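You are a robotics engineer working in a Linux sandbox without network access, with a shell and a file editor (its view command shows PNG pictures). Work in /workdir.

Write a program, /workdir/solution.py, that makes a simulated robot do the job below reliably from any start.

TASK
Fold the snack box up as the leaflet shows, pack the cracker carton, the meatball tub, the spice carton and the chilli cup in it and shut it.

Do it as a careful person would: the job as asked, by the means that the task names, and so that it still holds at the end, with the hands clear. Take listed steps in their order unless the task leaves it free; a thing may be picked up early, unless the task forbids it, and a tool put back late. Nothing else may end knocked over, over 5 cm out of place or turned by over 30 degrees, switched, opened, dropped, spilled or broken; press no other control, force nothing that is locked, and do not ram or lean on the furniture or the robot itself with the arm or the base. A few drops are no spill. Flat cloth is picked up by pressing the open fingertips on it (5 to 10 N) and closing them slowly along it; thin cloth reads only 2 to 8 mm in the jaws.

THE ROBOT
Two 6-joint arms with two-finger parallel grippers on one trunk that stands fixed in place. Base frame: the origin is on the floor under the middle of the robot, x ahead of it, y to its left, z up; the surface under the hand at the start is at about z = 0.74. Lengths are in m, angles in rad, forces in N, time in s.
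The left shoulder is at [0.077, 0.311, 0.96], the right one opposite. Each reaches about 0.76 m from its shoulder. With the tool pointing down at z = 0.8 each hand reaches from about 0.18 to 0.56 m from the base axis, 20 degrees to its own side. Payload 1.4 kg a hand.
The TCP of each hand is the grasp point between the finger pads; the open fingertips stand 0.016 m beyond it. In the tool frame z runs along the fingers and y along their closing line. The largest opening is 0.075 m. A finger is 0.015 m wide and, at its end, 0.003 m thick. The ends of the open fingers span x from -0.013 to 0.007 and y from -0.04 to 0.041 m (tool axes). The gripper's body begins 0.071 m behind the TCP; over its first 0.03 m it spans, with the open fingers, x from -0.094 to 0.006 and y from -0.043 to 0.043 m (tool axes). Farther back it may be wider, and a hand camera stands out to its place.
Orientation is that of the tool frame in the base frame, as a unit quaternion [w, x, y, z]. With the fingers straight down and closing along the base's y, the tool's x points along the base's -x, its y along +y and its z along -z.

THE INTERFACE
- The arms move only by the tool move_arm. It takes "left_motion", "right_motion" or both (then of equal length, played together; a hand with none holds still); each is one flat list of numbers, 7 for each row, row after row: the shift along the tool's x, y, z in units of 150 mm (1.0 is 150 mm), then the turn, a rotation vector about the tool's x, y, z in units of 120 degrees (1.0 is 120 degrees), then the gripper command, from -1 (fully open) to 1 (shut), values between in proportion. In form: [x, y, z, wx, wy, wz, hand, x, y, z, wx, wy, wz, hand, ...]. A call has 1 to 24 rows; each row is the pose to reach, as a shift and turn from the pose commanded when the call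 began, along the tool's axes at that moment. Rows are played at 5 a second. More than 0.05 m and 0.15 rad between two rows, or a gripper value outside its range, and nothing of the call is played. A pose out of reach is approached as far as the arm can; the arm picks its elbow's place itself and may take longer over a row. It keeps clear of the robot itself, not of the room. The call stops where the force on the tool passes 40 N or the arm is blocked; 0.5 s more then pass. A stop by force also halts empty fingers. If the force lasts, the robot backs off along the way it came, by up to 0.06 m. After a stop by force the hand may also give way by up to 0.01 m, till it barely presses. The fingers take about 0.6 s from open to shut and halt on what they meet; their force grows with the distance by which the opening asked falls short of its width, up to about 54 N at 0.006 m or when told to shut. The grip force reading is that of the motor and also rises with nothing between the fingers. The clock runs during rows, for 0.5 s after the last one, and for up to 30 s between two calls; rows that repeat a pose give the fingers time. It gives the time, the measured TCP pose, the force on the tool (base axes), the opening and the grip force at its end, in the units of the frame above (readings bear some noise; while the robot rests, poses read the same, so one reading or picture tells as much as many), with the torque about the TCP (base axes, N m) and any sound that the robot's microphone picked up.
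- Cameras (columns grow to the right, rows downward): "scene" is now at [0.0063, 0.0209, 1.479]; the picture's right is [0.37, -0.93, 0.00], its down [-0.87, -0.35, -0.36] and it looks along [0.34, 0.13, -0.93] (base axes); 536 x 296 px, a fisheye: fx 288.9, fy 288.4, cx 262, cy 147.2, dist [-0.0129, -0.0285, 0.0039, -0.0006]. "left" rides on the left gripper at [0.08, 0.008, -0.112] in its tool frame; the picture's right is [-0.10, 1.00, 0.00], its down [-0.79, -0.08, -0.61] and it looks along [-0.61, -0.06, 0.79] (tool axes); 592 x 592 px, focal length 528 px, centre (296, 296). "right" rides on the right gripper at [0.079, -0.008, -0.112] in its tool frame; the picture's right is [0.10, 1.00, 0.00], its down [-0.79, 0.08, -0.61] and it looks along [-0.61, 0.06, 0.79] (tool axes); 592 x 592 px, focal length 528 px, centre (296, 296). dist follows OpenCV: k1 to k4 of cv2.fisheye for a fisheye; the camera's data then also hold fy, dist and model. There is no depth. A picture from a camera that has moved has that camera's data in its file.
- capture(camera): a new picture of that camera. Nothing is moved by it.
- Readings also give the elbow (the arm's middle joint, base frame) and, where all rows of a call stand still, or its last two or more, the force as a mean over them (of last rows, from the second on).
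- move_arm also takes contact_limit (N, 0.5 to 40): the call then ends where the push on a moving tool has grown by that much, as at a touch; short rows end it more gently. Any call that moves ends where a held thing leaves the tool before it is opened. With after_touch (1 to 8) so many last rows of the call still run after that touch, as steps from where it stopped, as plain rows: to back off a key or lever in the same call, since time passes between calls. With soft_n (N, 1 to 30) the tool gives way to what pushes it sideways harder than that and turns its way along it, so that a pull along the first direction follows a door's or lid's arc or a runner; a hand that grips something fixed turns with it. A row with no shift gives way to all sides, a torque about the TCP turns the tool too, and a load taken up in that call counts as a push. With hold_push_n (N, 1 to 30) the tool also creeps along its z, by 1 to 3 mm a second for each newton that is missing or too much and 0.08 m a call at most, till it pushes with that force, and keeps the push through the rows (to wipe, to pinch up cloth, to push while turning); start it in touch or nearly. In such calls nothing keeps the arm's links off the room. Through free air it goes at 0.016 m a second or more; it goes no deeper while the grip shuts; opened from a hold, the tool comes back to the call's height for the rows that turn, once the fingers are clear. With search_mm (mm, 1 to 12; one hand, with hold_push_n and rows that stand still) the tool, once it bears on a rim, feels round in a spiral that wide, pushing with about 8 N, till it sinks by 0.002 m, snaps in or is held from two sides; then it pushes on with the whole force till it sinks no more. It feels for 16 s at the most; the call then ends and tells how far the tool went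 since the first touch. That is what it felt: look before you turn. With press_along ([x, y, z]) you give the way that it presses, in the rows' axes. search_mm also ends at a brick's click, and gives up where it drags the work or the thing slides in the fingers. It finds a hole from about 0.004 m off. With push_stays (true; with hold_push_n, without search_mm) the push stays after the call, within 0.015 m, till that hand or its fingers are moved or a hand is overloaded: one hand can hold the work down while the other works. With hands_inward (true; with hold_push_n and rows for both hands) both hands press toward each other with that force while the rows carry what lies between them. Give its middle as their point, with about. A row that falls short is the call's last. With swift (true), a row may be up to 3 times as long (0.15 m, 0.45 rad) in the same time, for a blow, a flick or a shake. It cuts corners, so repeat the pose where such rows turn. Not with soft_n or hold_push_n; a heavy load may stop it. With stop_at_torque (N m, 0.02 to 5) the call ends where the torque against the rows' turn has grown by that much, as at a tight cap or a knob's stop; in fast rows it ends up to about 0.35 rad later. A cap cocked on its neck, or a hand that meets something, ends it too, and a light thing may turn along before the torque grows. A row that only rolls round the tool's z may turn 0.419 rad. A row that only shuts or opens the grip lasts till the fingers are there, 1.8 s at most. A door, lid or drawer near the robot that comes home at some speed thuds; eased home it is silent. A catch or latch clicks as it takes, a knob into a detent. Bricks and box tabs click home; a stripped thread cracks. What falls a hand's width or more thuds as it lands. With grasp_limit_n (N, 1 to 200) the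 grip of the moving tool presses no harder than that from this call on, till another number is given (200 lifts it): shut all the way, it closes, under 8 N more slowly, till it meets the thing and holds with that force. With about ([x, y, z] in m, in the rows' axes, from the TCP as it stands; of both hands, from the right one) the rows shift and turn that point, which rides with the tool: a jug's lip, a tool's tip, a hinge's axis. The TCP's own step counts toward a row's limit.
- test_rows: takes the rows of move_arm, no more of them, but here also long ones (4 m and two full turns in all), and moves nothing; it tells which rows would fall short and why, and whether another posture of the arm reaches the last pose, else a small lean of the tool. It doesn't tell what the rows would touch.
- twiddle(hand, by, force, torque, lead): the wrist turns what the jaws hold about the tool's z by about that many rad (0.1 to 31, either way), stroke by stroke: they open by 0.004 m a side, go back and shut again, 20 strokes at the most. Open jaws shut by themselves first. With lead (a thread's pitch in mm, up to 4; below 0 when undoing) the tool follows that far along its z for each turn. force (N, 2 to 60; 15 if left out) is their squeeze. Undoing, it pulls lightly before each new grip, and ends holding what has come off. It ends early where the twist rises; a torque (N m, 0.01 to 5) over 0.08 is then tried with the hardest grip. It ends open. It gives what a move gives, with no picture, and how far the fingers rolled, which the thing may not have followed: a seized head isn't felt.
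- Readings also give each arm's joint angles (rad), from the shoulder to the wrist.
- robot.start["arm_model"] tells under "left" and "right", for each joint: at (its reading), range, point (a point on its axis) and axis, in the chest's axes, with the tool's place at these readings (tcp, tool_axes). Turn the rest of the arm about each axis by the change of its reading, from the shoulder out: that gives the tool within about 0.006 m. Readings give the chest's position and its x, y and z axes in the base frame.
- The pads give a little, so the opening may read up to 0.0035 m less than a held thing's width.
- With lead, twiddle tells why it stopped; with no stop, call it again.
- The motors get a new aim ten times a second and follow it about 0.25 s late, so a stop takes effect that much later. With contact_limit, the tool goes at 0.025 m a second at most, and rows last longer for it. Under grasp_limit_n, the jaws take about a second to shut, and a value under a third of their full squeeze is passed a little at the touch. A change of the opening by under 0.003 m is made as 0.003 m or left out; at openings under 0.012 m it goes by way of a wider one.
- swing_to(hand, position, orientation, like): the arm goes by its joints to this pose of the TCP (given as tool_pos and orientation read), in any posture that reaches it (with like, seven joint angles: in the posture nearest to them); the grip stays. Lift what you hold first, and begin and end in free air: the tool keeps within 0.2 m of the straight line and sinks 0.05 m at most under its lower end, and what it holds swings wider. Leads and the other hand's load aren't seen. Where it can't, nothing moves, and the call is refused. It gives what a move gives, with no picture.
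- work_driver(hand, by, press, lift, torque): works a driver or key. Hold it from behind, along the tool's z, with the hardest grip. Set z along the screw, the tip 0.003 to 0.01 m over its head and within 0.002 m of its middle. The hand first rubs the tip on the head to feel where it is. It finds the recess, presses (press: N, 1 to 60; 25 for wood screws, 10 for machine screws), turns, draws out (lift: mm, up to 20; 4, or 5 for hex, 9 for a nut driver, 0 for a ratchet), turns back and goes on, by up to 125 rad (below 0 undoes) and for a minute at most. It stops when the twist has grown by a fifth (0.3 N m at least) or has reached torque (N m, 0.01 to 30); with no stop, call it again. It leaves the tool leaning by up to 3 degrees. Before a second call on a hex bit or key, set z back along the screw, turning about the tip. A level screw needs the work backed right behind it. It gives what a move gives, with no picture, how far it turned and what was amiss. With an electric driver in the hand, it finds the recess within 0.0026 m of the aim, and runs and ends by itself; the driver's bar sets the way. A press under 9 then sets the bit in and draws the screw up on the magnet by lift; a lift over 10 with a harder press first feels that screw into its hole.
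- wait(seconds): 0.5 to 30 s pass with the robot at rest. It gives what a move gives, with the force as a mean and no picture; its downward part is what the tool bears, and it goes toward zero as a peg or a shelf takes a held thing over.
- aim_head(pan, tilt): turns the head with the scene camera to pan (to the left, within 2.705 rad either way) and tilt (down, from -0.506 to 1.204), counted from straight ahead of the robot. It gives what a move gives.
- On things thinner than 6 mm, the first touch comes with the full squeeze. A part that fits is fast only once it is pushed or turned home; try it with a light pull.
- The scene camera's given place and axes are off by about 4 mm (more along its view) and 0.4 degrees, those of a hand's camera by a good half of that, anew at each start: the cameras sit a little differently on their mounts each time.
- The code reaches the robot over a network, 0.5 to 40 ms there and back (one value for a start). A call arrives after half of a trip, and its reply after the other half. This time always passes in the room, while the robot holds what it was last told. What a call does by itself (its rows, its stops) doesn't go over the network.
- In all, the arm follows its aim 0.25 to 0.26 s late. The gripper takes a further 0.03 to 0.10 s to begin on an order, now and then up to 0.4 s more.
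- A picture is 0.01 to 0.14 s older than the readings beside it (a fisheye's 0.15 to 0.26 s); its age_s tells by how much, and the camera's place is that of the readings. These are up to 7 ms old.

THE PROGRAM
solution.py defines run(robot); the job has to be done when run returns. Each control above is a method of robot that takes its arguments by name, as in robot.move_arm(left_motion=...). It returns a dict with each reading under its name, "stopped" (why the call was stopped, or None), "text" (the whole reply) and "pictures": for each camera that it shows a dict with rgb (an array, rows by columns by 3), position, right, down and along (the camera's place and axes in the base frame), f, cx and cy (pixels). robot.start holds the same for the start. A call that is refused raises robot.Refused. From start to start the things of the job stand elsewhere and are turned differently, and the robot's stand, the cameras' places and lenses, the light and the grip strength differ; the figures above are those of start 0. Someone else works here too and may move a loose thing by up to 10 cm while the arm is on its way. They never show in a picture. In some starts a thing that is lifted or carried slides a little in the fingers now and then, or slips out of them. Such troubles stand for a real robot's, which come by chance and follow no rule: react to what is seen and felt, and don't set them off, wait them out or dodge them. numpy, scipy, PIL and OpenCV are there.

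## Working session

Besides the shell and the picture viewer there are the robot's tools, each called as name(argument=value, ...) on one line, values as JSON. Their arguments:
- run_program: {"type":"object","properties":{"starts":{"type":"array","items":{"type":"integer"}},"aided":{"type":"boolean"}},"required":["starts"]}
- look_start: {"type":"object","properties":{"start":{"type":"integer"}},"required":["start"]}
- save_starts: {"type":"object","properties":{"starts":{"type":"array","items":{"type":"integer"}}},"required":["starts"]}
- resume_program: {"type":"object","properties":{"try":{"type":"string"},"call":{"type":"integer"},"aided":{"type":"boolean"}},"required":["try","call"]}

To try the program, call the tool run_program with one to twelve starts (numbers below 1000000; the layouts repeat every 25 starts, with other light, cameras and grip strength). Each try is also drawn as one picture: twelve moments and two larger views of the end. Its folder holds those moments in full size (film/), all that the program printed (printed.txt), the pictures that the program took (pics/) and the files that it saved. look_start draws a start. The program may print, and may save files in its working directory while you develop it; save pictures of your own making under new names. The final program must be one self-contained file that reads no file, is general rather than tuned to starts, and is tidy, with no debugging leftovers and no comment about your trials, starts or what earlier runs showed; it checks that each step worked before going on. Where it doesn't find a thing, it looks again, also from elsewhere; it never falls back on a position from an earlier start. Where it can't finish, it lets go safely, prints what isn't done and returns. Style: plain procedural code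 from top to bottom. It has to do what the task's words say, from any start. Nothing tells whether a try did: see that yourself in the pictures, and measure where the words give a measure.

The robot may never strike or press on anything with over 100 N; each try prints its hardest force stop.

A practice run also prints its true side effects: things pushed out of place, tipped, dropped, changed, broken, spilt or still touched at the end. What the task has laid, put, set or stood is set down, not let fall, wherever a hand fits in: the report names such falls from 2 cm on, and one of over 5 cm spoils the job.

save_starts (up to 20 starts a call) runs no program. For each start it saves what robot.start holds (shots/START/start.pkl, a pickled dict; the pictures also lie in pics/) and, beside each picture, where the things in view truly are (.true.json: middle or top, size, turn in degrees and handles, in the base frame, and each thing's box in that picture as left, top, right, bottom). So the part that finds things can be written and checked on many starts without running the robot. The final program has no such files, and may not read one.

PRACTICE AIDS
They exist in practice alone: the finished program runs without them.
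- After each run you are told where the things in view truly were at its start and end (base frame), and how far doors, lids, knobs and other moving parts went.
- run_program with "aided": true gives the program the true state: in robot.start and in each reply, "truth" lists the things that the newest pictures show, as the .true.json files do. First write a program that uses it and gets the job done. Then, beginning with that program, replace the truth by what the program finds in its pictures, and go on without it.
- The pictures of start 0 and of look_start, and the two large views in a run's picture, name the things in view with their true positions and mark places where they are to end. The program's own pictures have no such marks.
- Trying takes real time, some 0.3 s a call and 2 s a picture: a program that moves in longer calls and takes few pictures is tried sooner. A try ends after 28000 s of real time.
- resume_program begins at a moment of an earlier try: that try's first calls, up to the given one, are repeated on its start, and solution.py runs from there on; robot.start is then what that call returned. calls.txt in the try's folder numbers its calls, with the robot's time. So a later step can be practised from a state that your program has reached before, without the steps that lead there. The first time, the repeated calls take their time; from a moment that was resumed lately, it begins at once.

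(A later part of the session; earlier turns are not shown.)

run_program(starts=[4], aided=true)

```text
start 4: the program crashed; ended at 0 s after 1 calls; force stops 0; side effects: none; picture: runs/004_start4/film.png
truly, at the start (base frame, m): snack box middle [0.392, -0.187, 0.741], turned -180.0 degrees; cracker carton middle [0.344, 0.103, 0.761], turned 144.0 degrees; snack box inside top [0.392, -0.189, 0.743], turned -180.0 degrees; meatball tub middle [0.513, 0.233, 0.762], turned 144.0 degrees; spice carton middle [0.437, 0.128, 0.76], turned 144.0 degrees; chilli cup middle [0.414, 0.225, 0.761], turned 144.0 degrees; snack box right front ear middle [0.275, -0.08, 0.741], turned to -0.0 degrees (shut 90.0, open 0.0); snack box right side middle [0.275, -0.187, 0.741], turned to 0.0 degrees (shut 90.0, open 0.0); goods board middle [0.426, 0.173, 0.746], turned 144.0 degrees; snack box front wall middle [0.391, -0.081, 0.741], turned to -0.0 degrees (shut 90.0, open 0.0); snack box wall top middle [0.391, -0.053, 0.741], turned to -0.0 degrees (shut 90.0, open 0.0); snack box inner wall middle [0.391, -0.025, 0.741], turned to -0.0 degrees (shut 90.0, open 0.0); snack box right back ear middle [0.276, -0.293, 0.741], turned to 0.0 degrees (shut 90.0, open 0.0); snack box back wall middle [0.392, -0.293, 0.741], turned to -0.0 degrees (shut 90.0, open 0.0); snack box left front ear middle [0.507, -0.079, 0.741], turned to -0.0 degrees (shut 90.0, open 0.0); snack box left side middle [0.508, -0.186, 0.741], turned to 0.0 degrees (shut 90.0, open 0.0)
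truly, at the end (base frame, m): snack box middle [0.392, -0.187, 0.741], turned -180.0 degrees; cracker carton middle [0.344, 0.103, 0.761], turned 144.0 degrees; snack box inside top [0.392, -0.189, 0.743], turned -180.0 degrees; meatball tub middle [0.513, 0.233, 0.762], turned 144.0 degrees; spice carton middle [0.437, 0.128, 0.76], turned 144.0 degrees; chilli cup middle [0.414, 0.225, 0.761], turned 144.0 degrees; snack box right front ear middle [0.275, -0.08, 0.741], turned to -0.0 degrees (shut 90.0, open 0.0); snack box right side middle [0.275, -0.187, 0.741], turned to 0.0 degrees (shut 90.0, open 0.0); goods board middle [0.426, 0.173, 0.746], turned 144.0 degrees; snack box front wall middle [0.391, -0.081, 0.741], turned to -0.0 degrees (shut 90.0, open 0.0); snack box wall top middle [0.391, -0.053, 0.741], turned to -0.0 degrees (shut 90.0, open 0.0); snack box inner wall middle [0.391, -0.025, 0.741], turned to -0.0 degrees (shut 90.0, open 0.0); snack box right back ear middle [0.276, -0.293, 0.741], turned to 0.0 degrees (shut 90.0, open 0.0); snack box back wall middle [0.392, -0.293, 0.741], turned to -0.0 degrees (shut 90.0, open 0.0); snack box left front ear middle [0.507, -0.079, 0.741], turned to -0.0 degrees (shut 90.0, open 0.0); snack box left side middle [0.508, -0.186, 0.741], turned to 0.0 degrees (shut 90.0, open 0.0)
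truly, parts that move: snack box right front ear turns from 90 (shut) to 0 (open) degrees: -0 at the start, -0 to -0 on the way, -0 at the end; snack box right side turns from 90 (shut) to 0 (open) degrees: 0 at the start, 0 to 0 on the way, 0 at the end; snack box front wall turns from 90 (shut) to 0 (open) degrees: -0 at the start, -0 to -0 on the way, -0 at the end; snack box wall top turns from 90 (shut) to 0 (open) degrees: -0 at the start, -0 to -0 on the way, -0 at the end; snack box inner wall turns from 90 (shut) to 0 (open) degrees: -0 at the start, -0 to -0 on the way, -0 at the end; snack box right back ear turns from 90 (shut) to 0 (open) degrees: 0 at the start, 0 to 0 on the way, 0 at the end; snack box back wall turns from 90 (shut) to 0 (open) degrees: -0 at the start, -0 to -0 on the way, -0 at the end; snack box left front ear turns from 90 (shut) to 0 (open) degrees: -0 at the start, -0 to -0 on the way, -0 at the end
 "handles": [[0.279, -0.057, 0.741]], "moves": "turns", "axis": [1.0, 0.0, 0.0], "pivot": [0.275, -0.109, 0.741], "now": -0.0, "shut_open": [90.0, 0.0]}, {"name": "snack box right side", "centre": [0.275, -0.187, 0.741], "moves": "turns", "axis": [0.0, 1.0, 0.0], "pivot": [0.3, -0.187, 0.741], "now": 0.0, "shut_open": [90.0, 0.0]}, {"name": "goods board", "centre": [0.426, 0.173, 0.746], "size": [0.17, 0.3, 0.012], "yaw": 144.0, "tilt": 0, "foot_top_z": [0.74, 0.752]}, {"name": "snack box front wall", "centre": [0.391, -0.081, 0.741], "moves": "turns", "axis": [1.0, 0.0, 0.0], "pivot": [0.391, -0.105, 0.741], "now": -0.0, "shut_open": [90.0, 0.0]}, {"name": "snack box wall top", "centre": [0.391, -0.053, 0.741], "moves": "turns", "axis": [1.0, 0.0, 0.0], "pivot": [0.391, -0.056, 0.741], "now": -0.0, "shut_open": [90.0, 0.0]}, {"name": "snack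 box inner wall", "centre": [0.391, -0.025, 0.741], "handles": [[0.391, -0.009, 0.741]], "moves": "turns", "axis": [1.0, 0.0, 0.0], "pivot": [0.391, -0.049, 0.741], "now": -0.0, "shut_open": [90.0, 0.0]}, {"name": "snack box right back ear", "centre": [0.276, -0.293, 0.741], "handles": [[0.28, -0.314, 0.741]], "moves": "turns", "axis": [-1.0, 0.0, 0.0], "pivot": [0.275, -0.265, 0.741], "now": 0.0, "shut_open": [90.0, 0.0]}, {"name": "snack box back wall", "centre": [0.392, -0.293, 0.741], "moves": "turns", "axis": [-1.0, 0.0, 0.0], "pivot": [0.392, -0.268, 0.741], "now": -0.0, "shut_open": [90.0, 0.0]}, {"name": "snack box left front ear", "centre": [0.507, -0.079, 0.741], "handles": [[0.497, -0.056, 0.741]], "moves": "turns", "axis": [1.0, 0.0, 0.0], "pivot": [0.508, -0.108, 0.741], "now": -0.0, "shut_open": [90.0, 0.0]}, {"name": "snack box left side", "centre": [0.508, -0.186, 0.741], "moves": "turns", "axis": [0.0, -1.0, 0.0], "pivot": [0.483, -0.187, 0.741], "now": 0.0, "shut_open": [90.0, 0.0]}]
Traceback (most recent call last):
  File "solution.py", line 12, in run
    r=robot.swing_to(hand='left',position=[0.25,0.45,1.05],orientation=quat(DOWN)); print(r['text'])
Refused: it found no way there; nothing moved
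```

```bash
cd /workdir; cat > tools/kin0.py <<'E'
import pickle,numpy as np
from scipy.spatial.transform import Rotation as Rot
np.set_printoptions(precision=4,suppress=True,linewidth=200)
for s in (0,1,7):
  st=pickle.load(open(f'shots/{s}/start.pkl','rb'))
  for h in ('left','right'):
    m=st['arm_model'][h]
    at=np.array(m['at']);P=np.array(m['point']);A=np.array(m['axis'])
    tcp=np.array(m['tcp']);R=np.array(m['tool_axes']).T
    q=np.array([0,0,0,np.pi/2,0,np.pi/2,0])
    P=P.copy();A=A.copy()
    for i in range(7):
        if i==2: continue
        r=Rot.from_rotvec(A[i]/np.linalg.norm(A[i])*(q[i]-at[i])).as_matrix()
        P[i+1:]=(P[i+1:]-P[i])@r.T+P[i]; A[i+1:]=A[i+1:]@r.T; tcp=r@(tcp-P[i])+P[i]; R=r@R
    print(s,h); print(np.c_[P,A][[0,1,3,4,5,6]]); print(tcp,R.T.ravel())
E
python3 tools/kin0.py; cat runs/004_start4/calls.txt; ls runs/004_start4/ runs/004_start4/*/
```

```text
0 left
[[ 0.06    0.3    -0.0409  0.      0.     -1.    ]
 [ 0.08    0.3     0.      0.      1.      0.    ]
 [ 0.0801  0.3     0.264   0.      1.     -0.    ]
 [ 0.325   0.2999  0.324   0.      1.     -0.    ]
 [ 0.399   0.3     0.3635 -0.      0.      1.    ]
 [ 0.4344  0.3     0.324  -1.      0.      0.    ]]
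[0.5654 0.3    0.28  ] [ 0. -0. -1.  0.  1.  0.  1. -0. -0.]
0 right
[[ 0.06   -0.3    -0.0409  0.      0.      1.    ]
 [ 0.08   -0.3     0.     -0.      1.      0.    ]
 [ 0.0801 -0.2999  0.264  -0.      1.      0.    ]
 [ 0.3251 -0.2999  0.324  -0.      1.      0.    ]
 [ 0.399  -0.2999  0.3634 -0.0001 -0.     -1.    ]
 [ 0.4344 -0.3     0.3239  1.     -0.0001 -0.0001]]
[ 0.5653 -0.3     0.2799] [-0.0001 -0.     -1.      0.      1.     -0.      1.     -0.0001 -0.0001]
1 left
[[ 0.06    0.3    -0.0409  0.      0.     -1.    ]
 [ 0.08    0.3    -0.     -0.      1.      0.    ]
 [ 0.0801  0.3     0.264  -0.      1.      0.    ]
 [ 0.325   0.3     0.324  -0.      1.      0.    ]
 [ 0.399   0.3001  0.3635  0.0002  0.      1.    ]
 [ 0.4343  0.3     0.324  -1.      0.      0.0002]]
[0.5653 0.3    0.28  ] [-0.0002 -0.0001 -1.      0.      1.     -0.0001  1.     -0.     -0.0002]
1 right
[[ 0.06   -0.3    -0.0409  0.      0.      1.    ]
 [ 0.0801 -0.2999  0.     -0.0001  1.      0.    ]
 [ 0.08   -0.3     0.264  -0.0001  1.      0.    ]
 [ 0.325  -0.3     0.324  -0.0001  1.      0.    ]
 [ 0.3991 -0.3     0.3635 -0.     -0.     -1.    ]
 [ 0.4343 -0.3     0.324   1.     -0.     -0.    ]]
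[ 0.5654 -0.3     0.28  ] [-0.  0. -1.  0.  1.  0.  1. -0. -0.]
7 left
[[ 0.06    0.3    -0.0409  0.      0.     -1.    ]
 [ 0.08    0.3     0.     -0.      1.      0.    ]
 [ 0.08    0.3     0.264  -0.      1.     -0.    ]
 [ 0.3249  0.3     0.3241 -0.      1.     -0.    ]
 [ 0.3989  0.3     0.3636 -0.     -0.      1.    ]
 [ 0.4342  0.3     0.3241 -1.     -0.0001 -0.    ]]
[0.5653 0.3    0.2801] [ 0.      0.     -1.     -0.0001  1.      0.      1.      0.0001  0.    ]
7 right
[[ 0.06   -0.3    -0.0409  0.      0.      1.    ]
 [ 0.08   -0.3     0.     -0.0001  1.      0.    ]
 [ 0.08   -0.3     0.264  -0.0001  1.      0.    ]
 [ 0.325  -0.3     0.324  -0.0001  1.      0.    ]
 [ 0.399  -0.3     0.3635 -0.     -0.     -1.    ]
 [ 0.4343 -0.3     0.324   1.     -0.     -0.    ]]
[ 0.5653 -0.3     0.2799] [-0.     -0.     -1.     -0.0001  1.     -0.      1.     -0.     -0.    ]
runs/004_start4/:
film
film.png
pics
printed.txt
solution.py

runs/004_start4/film/:
00_0s.png
01_0s.png
02_0s.png
03_0s.png
04_0s.png
05_0s.png
06_0s.png
07_0s.png
08_0s.png
09_0s.png
10_0s.png
11_0s.png

runs/004_start4/pics/:
000_left.json
000_left.png
000_right.json
000_right.png
000_scene.json
000_scene.pngcat: runs/004_start4/calls.txt: No such file or directory
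```

```bash
cd /workdir; cat > tools/kin.py <<'E'
import numpy as np
from scipy.spatial.transform import Rotation as Rot
def Rx(a): return Rot.from_rotvec([np.radians(a),0,0]).as_matrix()
def Ry(a): return Rot.from_rotvec([0,np.radians(a),0]).as_matrix()
def Rz(a): return Rot.from_rotvec([0,0,np.radians(a)]).as_matrix()
DOWN=np.diag([-1.,1,-1])
LO=np.array([-2.583,-1.535,0.035,-1.535,0.035,-2.059]);HI=np.array([3.019,2.059,3.054,1.535,3.106,2.059])
L1=0.264;L2=np.hypot(0.245,0.06);A2=np.arctan2(0.06,0.245)
def ik(h,p,R):
    s=1 if h=='left' else -1
    w=np.array(p)-0.1664*R[:,2]-0.044*R[:,0]-np.array([0.06,0.3*s,0.96])
    yaw=np.arctan2(w[1],w[0]); Q=Rz(-np.degrees(yaw))@R
    z=Q[:,2]; side=np.arcsin(np.clip(z[1],-1,1)); pitch=np.arctan2(-z[2],z[0])
    if pitch<-np.pi/2: pitch+=2*np.pi
    r=np.hypot(w[0],w[1])-0.02-0.074*np.cos(pitch); hh=w[2]+0.074*np.sin(pitch)
    d=np.hypot(r,hh); c=(L1**2+L2**2-d*d)/(2*L1*L2)
    if abs(c)>1: return None
    el=np.arccos(c); q3=np.pi-el+A2
    q1=np.arctan2(r,hh)-np.arccos((L1**2+d*d-L2**2)/(2*L1*d))
    q4=pitch-(q1+q3-np.pi/2)
    M=(Ry(np.degrees(pitch))@Rz(np.degrees(side))).T@Q
    roll=np.arctan2(M[2,1],M[1,1])
    return np.array([-s*yaw,q1,q3,q4,np.pi/2+s*side,-s*roll])
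def margin(h,p,R):
    q=ik(h,p,R)
    return -9 if q is None else min((q-LO).min(),(HI-q).min())
if __name__=='__main__':
    import pickle
    for s in (0,1,7):
        st=pickle.load(open(f'shots/{s}/start.pkl','rb'))
        for h in ('left','right'):
            q=st[h+'_orientation']; R=Rot.from_quat([*q[1:],q[0]]).as_matrix()
            print(ik(h,st[h+'_tool_pos'],R).round(3),st[h+'_joint angles'])
    for p,R in [([0.25,-0.6,1.0],Rz(-60)@Ry(-15)@DOWN),([0.52,-0.2,0.98],Ry(-20)@DOWN),([0.55,-0.1,0.95],Ry(-15)@DOWN),([0.55,-0.3,0.95],Ry(-15)@DOWN),([0.40,-0.15,0.92],Ry(15)@DOWN),([0.40,-0.35,0.95],Ry(5)@DOWN)]:
        print(ik('right',p,R),margin('right',p,R))
    for z in (0.76,0.8,0.85,0.9,0.95,1.0):
      for tilt in (-45,-20,0,20):
        rs=[r for r in np.arange(0.05,0.8,0.005) if margin('right',[0.06+r,-0.3,z],Ry(tilt)@DOWN)>0.03]
        print(z,tilt,(round(rs[0],3),round(rs[-1],3)) if rs else None,end=' | ')
      print()
E
python3 tools/kin.py
```

```text
[-0.582  0.426  1.406  1.299  1.583 -0.578] [-0.581, 0.428, 0.0, 1.405, 1.3, 1.583, -0.578]
[0.71  0.173 1.512 1.461 1.567 0.706] [0.709, 0.175, 0.0, 1.511, 1.461, 1.566, 0.707]
[0.544 0.283 1.454 1.398 1.57  0.546] [0.545, 0.284, 0.0, 1.452, 1.4, 1.571, 0.546]
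[0.338 0.316 1.567 1.261 1.566 0.336] [0.339, 0.316, 0.0, 1.567, 1.26, 1.566, 0.335]
[0.47  0.158 1.537 1.442 1.562 0.47 ] [0.469, 0.157, 0.0, 1.539, 1.442, 1.562, 0.471]
[0.582 0.342 1.424 1.375 1.566 0.578] [0.581, 0.34, 0.0, 1.424, 1.374, 1.564, 0.576]
[-1.00616146  0.24752563  1.45361539  1.17886272  1.58141447  0.03963931] 0.3561372812555992
[0.22131932 0.67293151 0.91944063 1.20801616 1.64594626 0.20836681] 0.3269838434996786
None -9
[0.         0.90977683 0.61370236 1.35631407 1.57079633 0.        ] 0.17868592657380544
[0.3388735  0.84338629 0.94560381 1.60013097 1.48465194 0.32815061] -0.0651309688542876
[-0.12486932  0.53951567  1.27480604  1.41386134  1.58165136 -0.12439905] 0.12113865683176206
0.76 -45 (np.float64(0.255), np.float64(0.675)) | 0.76 -20 (np.float64(0.145), np.float64(0.575)) | 0.76 0 (np.float64(0.06), np.float64(0.49)) | 0.76 20 (np.float64(0.05), np.float64(0.4)) | 
0.8 -45 (np.float64(0.245), np.float64(0.67)) | 0.8 -20 (np.float64(0.11), np.float64(0.57)) | 0.8 0 (np.float64(0.05), np.float64(0.485)) | 0.8 20 (np.float64(0.05), np.float64(0.39)) | 
0.85 -45 (np.float64(0.14), np.float64(0.665)) | 0.85 -20 (np.float64(0.05), np.float64(0.56)) | 0.85 0 (np.float64(0.05), np.float64(0.47)) | 0.85 20 (np.float64(0.05), np.float64(0.365)) | 
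0.9 -45 (np.float64(0.12), np.float64(0.655)) | 0.9 -20 (np.float64(0.05), np.float64(0.54)) | 0.9 0 (np.float64(0.05), np.float64(0.45)) | 0.9 20 (np.float64(0.05), np.float64(0.32)) | 
0.95 -45 (np.float64(0.09), np.float64(0.635)) | 0.95 -20 (np.float64(0.05), np.float64(0.52)) | 0.95 0 (np.float64(0.05), np.float64(0.41)) | 0.95 20 (np.float64(0.05), np.float64(0.24)) | 
1.0 -45 (np.float64(0.09), np.float64(0.615)) | 1.0 -20 (np.float64(0.07), np.float64(0.49)) | 1.0 0 (np.float64(0.11), np.float64(0.34)) | 1.0 20 None | 
```

```bash
cd /workdir; cat > solution.py <<'E'
import numpy as np, json, time, os, sys
from scipy.spatial.transform import Rotation as Rot
def quat(R):
    q=Rot.from_matrix(R).as_quat(); return [float(q[3]),float(q[0]),float(q[1]),float(q[2])]
def mat(q): return Rot.from_quat([q[1],q[2],q[3],q[0]]).as_matrix()
DOWN=np.diag([-1.,1,-1])
def Rz(a): return Rot.from_rotvec([0,0,np.radians(a)]).as_matrix()
def Ry(a): return Rot.from_rotvec([0,np.radians(a),0]).as_matrix()
def run(robot):
    sys.stdout=open('log.txt','w')
    print([a for a in dir(robot) if not a.startswith('_')])
    r=robot.swing_to(hand='left',position=[0.25,0.5,1.0],orientation=quat(Rz(45)@Ry(-15)@DOWN)); print(r['text'])
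    r=robot.swing_to(hand='right',position=[0.2,-0.6,1.0],orientation=quat(Rz(-65)@Ry(-15)@DOWN)); print(r['text'])
    r=robot.aim_head(pan=-0.3,tilt=1.0); print(r['text']); print(r.keys())
    r=robot.capture(camera='scene'); print(r['text']); print(json.dumps(r.get('truth')))
    for p,R in [([0.50,-0.2,0.98],Ry(-20)@DOWN),([0.58,-0.1,0.92],Ry(-25)@DOWN),([0.58,-0.2,0.92],Ry(-25)@DOWN),([0.58,-0.3,0.92],Ry(-25)@DOWN),([0.30,-0.15,0.92],Ry(10)@DOWN),([0.30,-0.35,0.92],Ry(10)@DOWN)]:
        try:
            r=robot.swing_to(hand='right',position=p,orientation=quat(R)); print(r['text'])
            r=robot.capture(camera='right'); print(json.dumps(r.get('truth')))
        except robot.Refused as e: print('refused',e)
    r=robot.move_arm(right_motion=[0,0,-0.1,0,0,0,1]*5); print(r['text']); print(r['pictures'].keys())
    r=robot.capture(camera='right')
    sys.stdout.flush()
E
```

```text
(no output)
```

run_program(starts=[4], aided=true)

```text
start 4: the program ran to its end; ended at 14 s after 18 calls; force stops 0; side effects: none; picture: runs/005_start4/film.png
truly, at the start (base frame, m): snack box middle [0.392, -0.187, 0.741], turned -180.0 degrees; cracker carton middle [0.344, 0.103, 0.761], turned 144.0 degrees; snack box inside top [0.392, -0.189, 0.743], turned -180.0 degrees; meatball tub middle [0.513, 0.233, 0.762], turned 144.0 degrees; spice carton middle [0.437, 0.128, 0.76], turned 144.0 degrees; chilli cup middle [0.414, 0.225, 0.761], turned 144.0 degrees; snack box right front ear middle [0.275, -0.08, 0.741], turned to -0.0 degrees (shut 90.0, open 0.0); snack box right side middle [0.275, -0.187, 0.741], turned to 0.0 degrees (shut 90.0, open 0.0); goods board middle [0.426, 0.173, 0.746], turned 144.0 degrees; snack box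 front wall middle [0.391, -0.081, 0.741], turned to -0.0 degrees (shut 90.0, open 0.0); snack box wall top middle [0.391, -0.053, 0.741], turned to -0.0 degrees (shut 90.0, open 0.0); snack box inner wall middle [0.391, -0.025, 0.741], turned to -0.0 degrees (shut 90.0, open 0.0); snack box right back ear middle [0.276, -0.293, 0.741], turned to 0.0 degrees (shut 90.0, open 0.0); snack box back wall middle [0.392, -0.293, 0.741], turned to -0.0 degrees (shut 90.0, open 0.0); snack box left front ear middle [0.507, -0.079, 0.741], turned to -0.0 degrees (shut 90.0, open 0.0); snack box left side middle [0.508, -0.186, 0.741], turned to 0.0 degrees (shut 90.0, open 0.0)
truly, at the end (base frame, m): snack box middle [0.392, -0.187, 0.741], turned -180.0 degrees; cracker carton middle [0.344, 0.103, 0.761], turned 144.0 degrees; snack box inside top [0.392, -0.189, 0.743], turned -180.0 degrees; meatball tub middle [0.513, 0.233, 0.762], turned 144.0 degrees; spice carton middle [0.437, 0.128, 0.76], turned 144.0 degrees; chilli cup middle [0.414, 0.225, 0.761], turned 144.0 degrees; snack box right lid wing middle [0.287, -0.398, 0.741], turned to 0.0 degrees (shut 90.0, open 0.0); snack box right back ear middle [0.276, -0.293, 0.741], turned to 0.0 degrees (shut 90.0, open 0.0); snack box lid middle [0.392, -0.394, 0.741], turned to 0.0 degrees (shut 90.0, open 0.0); snack box back wall middle [0.392, -0.293, 0.741], turned to -0.0 degrees (shut 90.0, open 0.0); snack box right side middle [0.275, -0.187, 0.741], turned to 0.0 degrees (shut 90.0, open 0.0); snack box lid flap middle [0.393, -0.491, 0.741], turned to 0.0 degrees (shut 90.0, open 0.0); snack box left lid wing middle [0.498, -0.397, 0.741], turned to 0.0 degrees (shut 90.0, open 0.0); snack box left back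 ear middle [0.508, -0.292, 0.741], turned to 0.0 degrees (shut 90.0, open 0.0); snack box left side middle [0.508, -0.186, 0.741], turned to 0.0 degrees (shut 90.0, open 0.0); snack box right front ear middle [0.275, -0.08, 0.741], turned to -0.0 degrees (shut 90.0, open 0.0)
truly, parts that move: snack box right front ear turns from 90 (shut) to 0 (open) degrees: -0 at the start, -0 to -0 on the way, -0 at the end; snack box right side turns from 90 (shut) to 0 (open) degrees: 0 at the start, 0 to 0 on the way, 0 at the end; snack box front wall turns from 90 (shut) to 0 (open) degrees: -0 at the start, -0 to -0 on the way, -0 at the end; snack box wall top turns from 90 (shut) to 0 (open) degrees: -0 at the start, -0 to -0 on the way, -0 at the end; snack box inner wall turns from 90 (shut) to 0 (open) degrees: -0 at the start, -0 to -0 on the way, -0 at the end; snack box right back ear turns from 90 (shut) to 0 (open) degrees: 0 at the start, 0 to 0 on the way, 0 at the end; snack box back wall turns from 90 (shut) to 0 (open) degrees: -0 at the start, -0 to -0 on the way, -0 at the end; snack box left front ear turns from 90 (shut) to 0 (open) degrees: -0 at the start, -0 to -0 on the way, -0 at the end
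```

```bash
cd /workdir; ls runs/005_start4 runs/005_start4/pics; cat runs/005_start4/calls.txt; grep -v '^\[{' runs/005_start4/log.txt | head -60 | cut -c1-400; tail -24 runs/005_start4/log.txt | cut -c1-300
```

```text
runs/005_start4:
calls.txt
film
film.png
log.txt
pics
printed.txt
solution.py

runs/005_start4/pics:
000_left.json
000_left.png
000_right.json
000_right.png
000_scene.json
000_scene.png
004_scene.json
004_scene.png
006_right.json
006_right.png
008_right.json
008_right.png
010_right.json
010_right.png
013_right.json
013_right.png
015_right.json
015_right.png
017_right.json
017_right.png
019_right.json
019_right.png
1 1.5 s swing_to
2 3.3 s swing_to
3 4.4 s aim_head
4 4.5 s capture
5 6.1 s swing_to
6 6.2 s capture
7 7.4 s swing_to
8 7.5 s capture
9 8.6 s swing_to
10 8.7 s capture
11 9.5 s swing_to
12 9.6 s capture
13 10.8 s swing_to
14 10.8 s capture
15 12.0 s swing_to
16 12.0 s capture
17 13.6 s move_arm
18 13.6 s capture
['Refused', 'start']
time_s: 1.5
left_tool_pos: [0.2506, 0.5004, 0.9992]
left_orientation: [0.119, -0.38, 0.916, 0.049]
left_wrist_force: [2.4, 0.9, 0.9]
left_ft_torque: [0.02, 0.03, 0.06]
left_gripper_width: 0.075
left_grasp_force: 0.0
left_joint angles: [-0.812, -0.052, 0.0, 1.787, 1.148, 1.566, -0.024]
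left_elbow: [0.064, 0.3049, 1.2241]
right_tool_pos: [0.3112, -0.1198, 0.955]
right_orientation: [0.002, 0.0, 1.0, 0.007]
right_wrist_force: [0.4, 0.5, 0.2]
right_ft_torque: [0.0, -0.03, -0.01]
right_gripper_width: 0.075
right_grasp_force: 0.1
right_joint angles: [0.545, 0.274, 0.0, 1.611, 1.246, 1.56, 0.543]
right_elbow: [0.1382, -0.253, 1.214]
chest position: [0.0001, -0.0, 0.9599]
chest axes: [[1.0, 0.0001, 0.0], [-0.0001, 1.0, 0.0], [0.0, 0.0, 1.0]]
head pan, tilt: [-0.41, 0.888]
time_s: 3.3
left_tool_pos: [0.2506, 0.5003, 0.9992]
left_orientation: [0.119, -0.38, 0.916, 0.05]
left_wrist_force: [0.9, 1.3, 1.2]
left_ft_torque: [0.0, 0.01, 0.05]
left_gripper_width: 0.075
left_grasp_force: 0.0
left_joint angles: [-0.812, -0.052, 0.0, 1.787, 1.148, 1.566, -0.023]
left_elbow: [0.0639, 0.3042, 1.224]
right_tool_pos: [0.2017, -0.6022, 0.9993]
right_orientation: [0.112, 0.533, 0.836, -0.07]
right_wrist_force: [1.5, -2.5, 0.6]
right_ft_torque: [0.0, -0.01, -0.06]
right_gripper_width: 0.075
right_grasp_force: 0.1
right_joint angles: [-1.133, 0.159, 0.0, 1.564, 1.152, 1.569, 0.003]
right_elbow: [0.0861, -0.356, 1.2211]
chest position: [0.0001, -0.0, 0.9599]
chest axes: [[1.0, -0.0002, 0.0], [0.0002, 1.0, 0.0], [0.0, 0.0, 1.0]]
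head pan, tilt: [-0.41, 0.888]
time_s: 4.4
left_tool_pos: [0.2505, 0.5004, 0.9992]
left_orientation: [0.119, -0.38, 0.916, 0.05]
left_wrist_force: [1.8, 1.5, 1.2]
left_ft_torque: [0.0, 0.02, -0.03]
left_gripper_width: 0.075
left_grasp_force: 0.2
left_joint angles: [-0.812, -0.052, 0.0, 1.787, 1.148, 1.566, -0.023]
left_elbow: [0.0639, 0.3042, 1.224]
right_tool_pos: [0.2016, -0.6022, 0.9993]
right_orientation: [0.112, 0.533, 0.836, -0.07]
right_wrist_force: [2.1, -2.8, 1.0]
right_ft_torque: [-0.03, 0.01, -0.01]
right_gripper_width: 0.075
right_grasp_force: 0.0
right_joint angles: [-1.133, 0.159, 0.0, 1.566, 1.152, 1.571, 0.003]
right_elbow: [0.0861, -0.356, 1.2211]
chest position: [0.0001, -0.0, 0.9599]
chest axes: [[1.0, 0.0, 0.0], [0.0, 1.0, 0.0], [0.0, 0.0, 1.0]]
time_s: 13.6
left_tool_pos: [0.2503, 0.5003, 0.9991]
left_orientation: [0.119, -0.38, 0.916, 0.05]
left_wrist_force: [2.3, 1.1, 1.2]
left_mean force: [1.66, 1.57, 0.69]
left_ft_torque: [0.03, 0.0, 0.04]
left_gripper_width: 0.075
left_grasp_force: 0.1
left_joint angles: [-0.812, -0.052, 0.0, 1.789, 1.148, 1.566, -0.023]
left_elbow: [0.0641, 0.304, 1.2241]
right_tool_pos: [0.3017, -0.3495, 0.9305]
right_orientation: [-0.093, -0.001, 0.996, 0.003]
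right_wrist_force: [1.8, -0.9, -0.3]
right_mean force: [0.83, -0.27, -1.58]
right_ft_torque: [0.0, -0.05, -0.02]
right_gripper_width: 0.0
right_grasp_force: 40.5
right_joint angles: [-0.159, 0.258, 0.0, 1.778, 1.288, 1.595, -0.157]
right_elbow: [0.146, -0.3139, 1.215]
right joints allow a turn about the tool's z of: [2.269, -1.92]
chest position: [0.0001, -0.0, 0.9599]
chest axes: [[1.0, 0.0, 0.0], [0.0, 1.0, 0.0], [0.0, 0.0, 1.0]]
head pan, tilt: [-0.302, 1.002]
dict_keys([])
```

View /workdir/runs/005_start4/film.png

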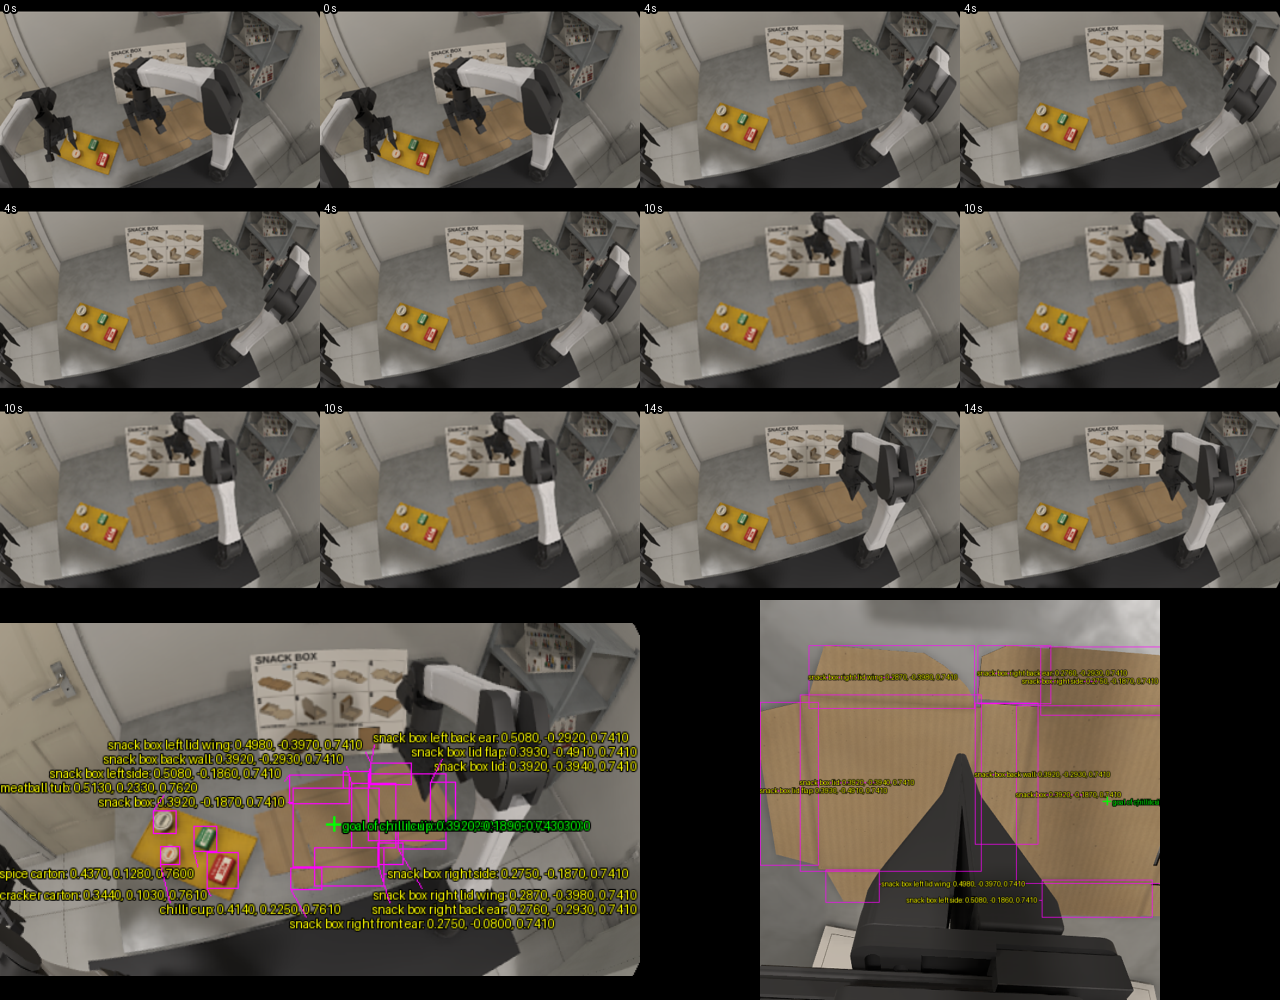

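```bash
cd /workdir; python3 -c "
import cv2,numpy as np
ims=[cv2.imread(f'runs/005_start4/pics/{n:03d}_right.png')[::-1,::-1] for n in (6,8,10,13,15,17)]
cv2.imwrite('tmp/a.png',np.vstack([np.hstack(ims[:3]),np.hstack(ims[3:])]))"
```

```text
(no output)
```

View /workdir/tmp/a.png

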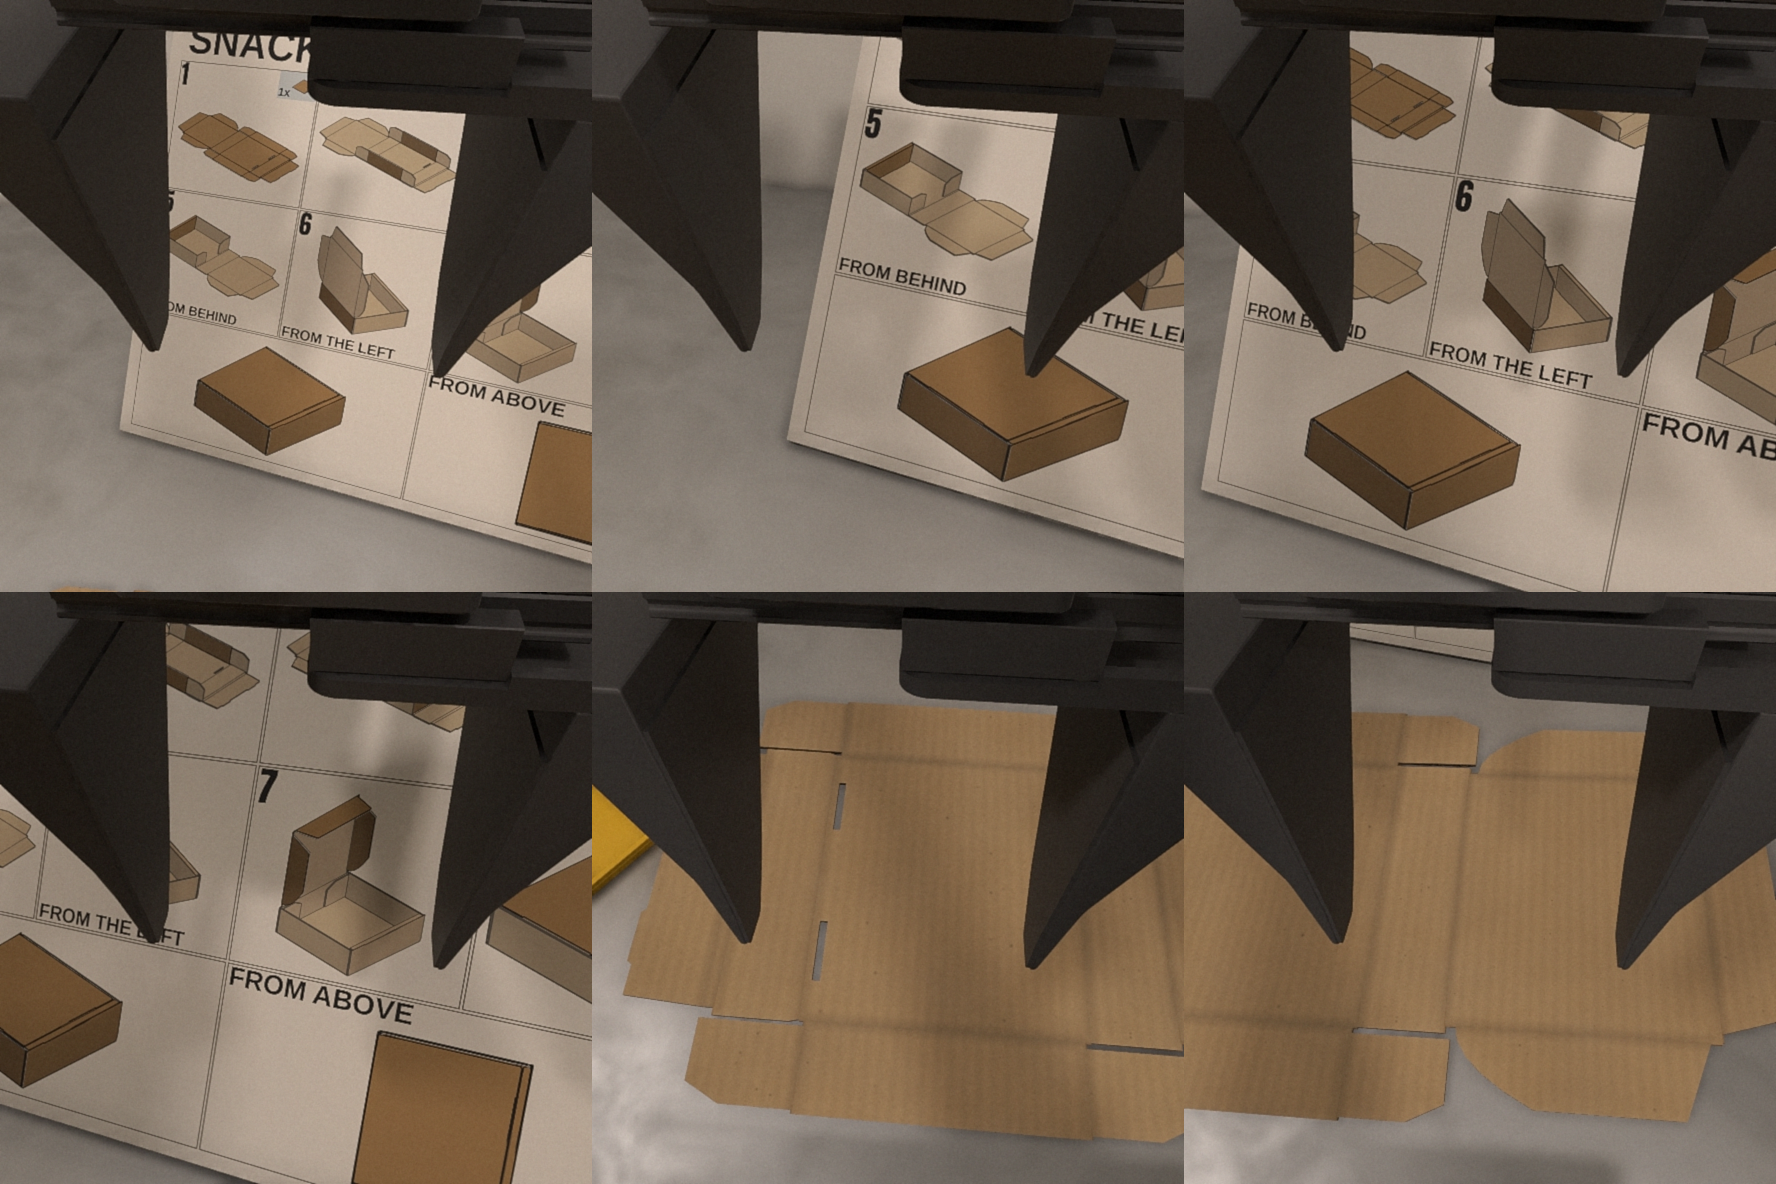

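```bash
cd /workdir; python3 - <<'E'
import sys; sys.path.insert(0,'tools')
from kin import *
import json,cv2
# leaflet corners by triangulating scene pic: bottom corners on table
c=json.load(open('runs/005_start4/pics/004_scene.json'))
im=cv2.imread('runs/005_start4/pics/004_scene.png')
cv2.imwrite('tmp/a.png',cv2.resize(im,None,fx=3,fy=3,interpolation=cv2.INTER_CUBIC))
print(c)
for p,R in [([0.60,-0.2,1.02],Ry(-45)@DOWN),([0.62,-0.15,1.03],Ry(-50)@DOWN),([0.62,-0.3,1.03],Ry(-50)@DOWN),([0.62,-0.42,1.03],Ry(-50)@DOWN),([0.6,-0.42,0.95],Ry(-35)@DOWN)]:
    print(margin('right',p,R))
E
```

```text
{'position': [0.0211, -0.0209, 1.4916], 'right': [-0.2972, -0.9548, 0.0], 'down': [-0.8042, 0.2503, -0.5391], 'along': [0.5148, -0.1602, -0.8422], 'f': 288.9, 'cx': 262.0, 'cy': 147.2, 'fy': 288.4, 'dist': [-0.0129, -0.0285, 0.0039, -0.0006], 'model': 'fisheye', 'age_s': 0.201}
0.8178096492821967
0.8473406995002185
0.9553411384171192
0.8890836450416857
0.7138363396976386
```

View /workdir/tmp/a.png

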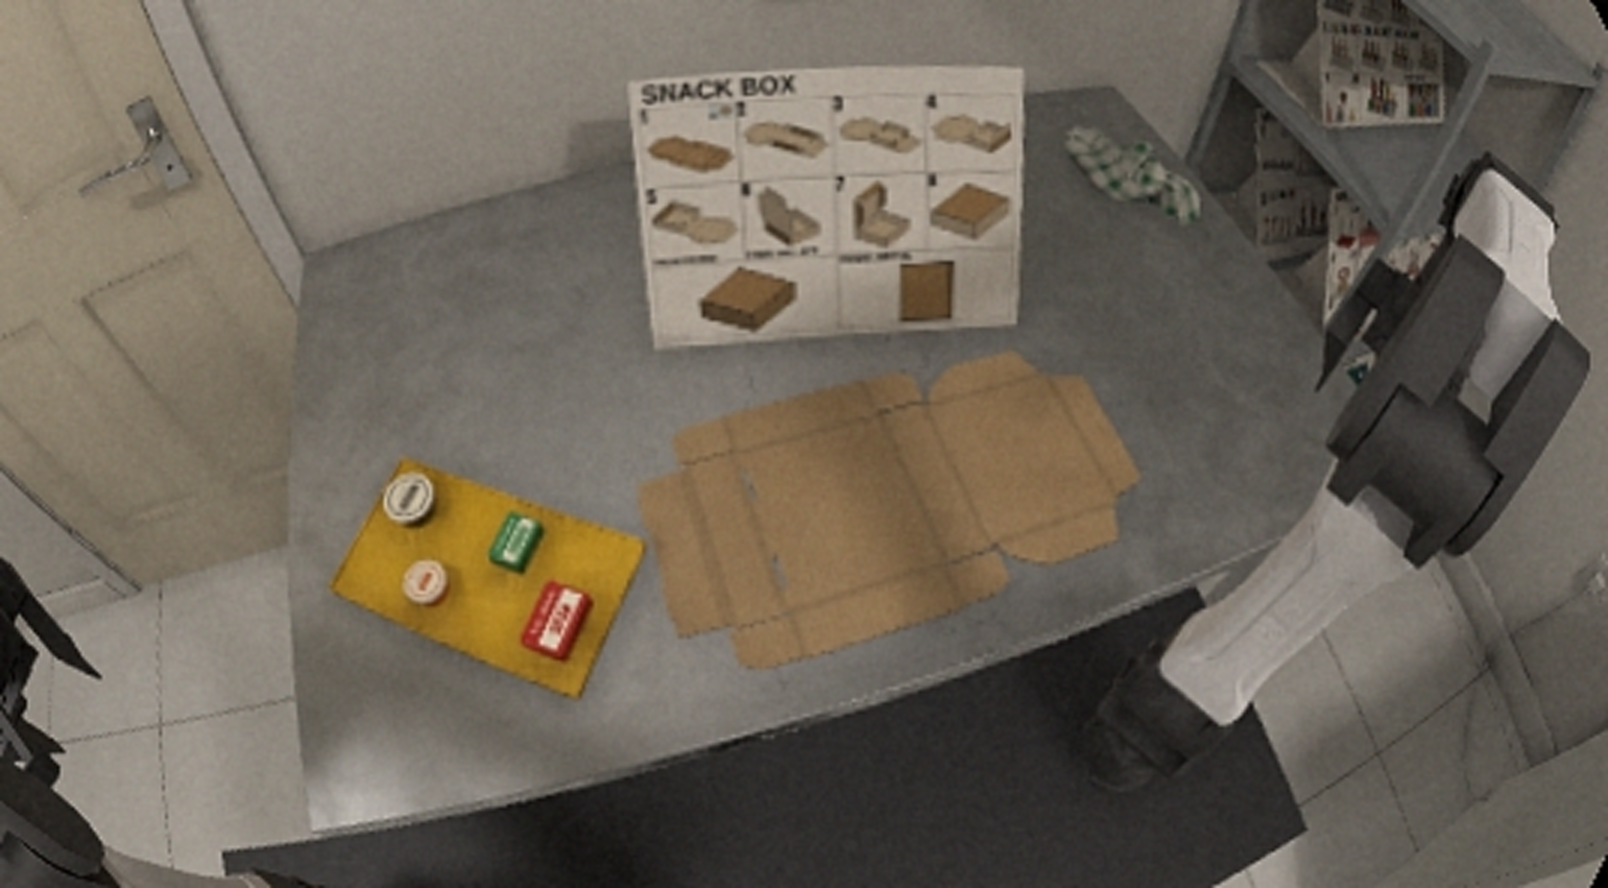

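```bash
cd /workdir; python3 - <<'E'
s=open('solution.py').read()
i=s.index("    for p,R in"); j=s.index("        try:")
s=s[:i]+"    for p,R in [([0.55,-0.22,1.0],Ry(-35)@DOWN),([0.65,-0.22,1.0],Ry(-35)@DOWN),([0.65,-0.31,1.0],Ry(-35)@DOWN),([0.65,-0.40,1.0],Ry(-35)@DOWN),([0.62,-0.42,0.93],Ry(-30)@DOWN),([0.57,-0.40,0.88],Ry(-20)@DOWN)]:\n"+s[j:]
open('solution.py','w').write(s)
E
```

```text
(no output)
```

resume_program(try="runs/005_start4", call=1)

```text
start 4: the program ran to its end; ended at 11 s after 15 calls; force stops 0; side effects: none; picture: runs/006_start4/film.png
truly, at the start (base frame, m): snack box middle [0.392, -0.187, 0.741], turned -180.0 degrees; cracker carton middle [0.344, 0.103, 0.761], turned 144.0 degrees; snack box inside top [0.392, -0.189, 0.743], turned -180.0 degrees; meatball tub middle [0.513, 0.233, 0.762], turned 144.0 degrees; spice carton middle [0.437, 0.128, 0.76], turned 144.0 degrees; chilli cup middle [0.414, 0.225, 0.761], turned 144.0 degrees; snack box right front ear middle [0.275, -0.08, 0.741], turned to -0.0 degrees (shut 90.0, open 0.0); snack box right side middle [0.275, -0.187, 0.741], turned to 0.0 degrees (shut 90.0, open 0.0); goods board middle [0.426, 0.173, 0.746], turned 144.0 degrees; snack box front wall middle [0.391, -0.081, 0.741], turned to -0.0 degrees (shut 90.0, open 0.0); snack box wall top middle [0.391, -0.053, 0.741], turned to -0.0 degrees (shut 90.0, open 0.0); snack box inner wall middle [0.391, -0.025, 0.741], turned to -0.0 degrees (shut 90.0, open 0.0); snack box right back ear middle [0.276, -0.293, 0.741], turned to 0.0 degrees (shut 90.0, open 0.0); snack box back wall middle [0.392, -0.293, 0.741], turned to -0.0 degrees (shut 90.0, open 0.0); snack box left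 front ear middle [0.507, -0.079, 0.741], turned to -0.0 degrees (shut 90.0, open 0.0); snack box left side middle [0.508, -0.186, 0.741], turned to 0.0 degrees (shut 90.0, open 0.0)
truly, at the end (base frame, m): snack box middle [0.392, -0.187, 0.741], turned -180.0 degrees; cracker carton middle [0.344, 0.103, 0.761], turned 144.0 degrees; snack box inside top [0.392, -0.189, 0.743], turned -180.0 degrees; meatball tub middle [0.513, 0.233, 0.762], turned 144.0 degrees; spice carton middle [0.437, 0.128, 0.76], turned 144.0 degrees; chilli cup middle [0.414, 0.225, 0.761], turned 144.0 degrees; snack box left lid wing middle [0.498, -0.397, 0.741], turned to 0.0 degrees (shut 90.0, open 0.0); snack box leaflet middle [0.692, -0.283, 0.873], turned -102.0 degrees; snack box left back ear middle [0.508, -0.292, 0.741], turned to 0.0 degrees (shut 90.0, open 0.0); snack box lid middle [0.392, -0.394, 0.741], turned to 0.0 degrees (shut 90.0, open 0.0); snack box lid flap middle [0.393, -0.491, 0.741], turned to 0.0 degrees (shut 90.0, open 0.0); snack box back wall middle [0.392, -0.293, 0.741], turned to -0.0 degrees (shut 90.0, open 0.0); snack box left side middle [0.508, -0.186, 0.741], turned to 0.0 degrees (shut 90.0, open 0.0); snack box right lid wing middle [0.287, -0.398, 0.741], turned to 0.0 degrees (shut 90.0, open 0.0); snack box right back ear middle [0.276, -0.293, 0.741], turned to 0.0 degrees (shut 90.0, open 0.0); snack box left front ear middle [0.507, -0.079, 0.741], turned to -0.0 degrees (shut 90.0, open 0.0)
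truly, parts that move: snack box right front ear turns from 90 (shut) to 0 (open) degrees: -0 at the start, -0 to -0 on the way, -0 at the end; snack box right side turns from 90 (shut) to 0 (open) degrees: 0 at the start, 0 to 0 on the way, 0 at the end; snack box front wall turns from 90 (shut) to 0 (open) degrees: -0 at the start, -0 to -0 on the way, -0 at the end; snack box wall top turns from 90 (shut) to 0 (open) degrees: -0 at the start, -0 to -0 on the way, -0 at the end; snack box inner wall turns from 90 (shut) to 0 (open) degrees: -0 at the start, -0 to -0 on the way, -0 at the end; snack box right back ear turns from 90 (shut) to 0 (open) degrees: 0 at the start, 0 to 0 on the way, 0 at the end; snack box back wall turns from 90 (shut) to 0 (open) degrees: -0 at the start, -0 to -0 on the way, -0 at the end; snack box left front ear turns from 90 (shut) to 0 (open) degrees: -0 at the start, -0 to -0 on the way, -0 at the end
```

```bash
cd /workdir; ls runs/006_start4/pics; grep refused runs/006_start4/log.txt; python3 -c "
import cv2,numpy as np,glob
fs=sorted(glob.glob('runs/006_start4/pics/0[01]*_right.png'))[-4:]
ims=[cv2.imread(f)[::-1,::-1] for f in fs]
cv2.imwrite('tmp/a.png',np.vstack([np.hstack(ims[:2]),np.hstack(ims[2:])]))"; grep -o '{"name": "snack box \(lid\|left lid\|leaflet\)[^}]*}' runs/006_start4/log.txt runs/005_start4/log.txt -h | sed 's/"box.*//' | sort -u
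```

```text
006_scene.json
006_scene.png
008_right.json
008_right.png
013_right.json
013_right.png
015_right.json
015_right.png
018_right.json
018_right.png
refused it found no way there; nothing moved
refused it found no way there; nothing moved
refused it found no way there; nothing moved
{"name": "snack box leaflet", "centre": [0.692, -0.283, 0.873], "size": [0.42, 0.193, 0.265], "yaw": -102.0, "tilt": 0, "foot_top_z": [0.74, 1.005]}
{"name": "snack box left lid wing", "centre": [0.498, -0.397, 0.741], "handles": [[0.512, -0.408, 0.741]], "moves": "turns", "axis": [0.0, -1.0, 0.0], "pivot": [0.479, -0.394, 0.741], "now": 0.0, "shut_open": [90.0, 0.0]}
{"name": "snack box lid flap", "centre": [0.393, -0.491, 0.741], "handles": [[0.393, -0.503, 0.741]], "moves": "turns", "axis": [-1.0, 0.0, 0.0], "pivot": [0.393, -0.47, 0.741], "now": 0.0, "shut_open": [90.0, 0.0]}
{"name": "snack box lid", "centre": [0.392, -0.394, 0.741], "moves": "turns", "axis": [-1.0, 0.0, 0.0], "pivot": [0.392, -0.317, 0.741], "now": 0.0, "shut_open": [90.0, 0.0]}
```

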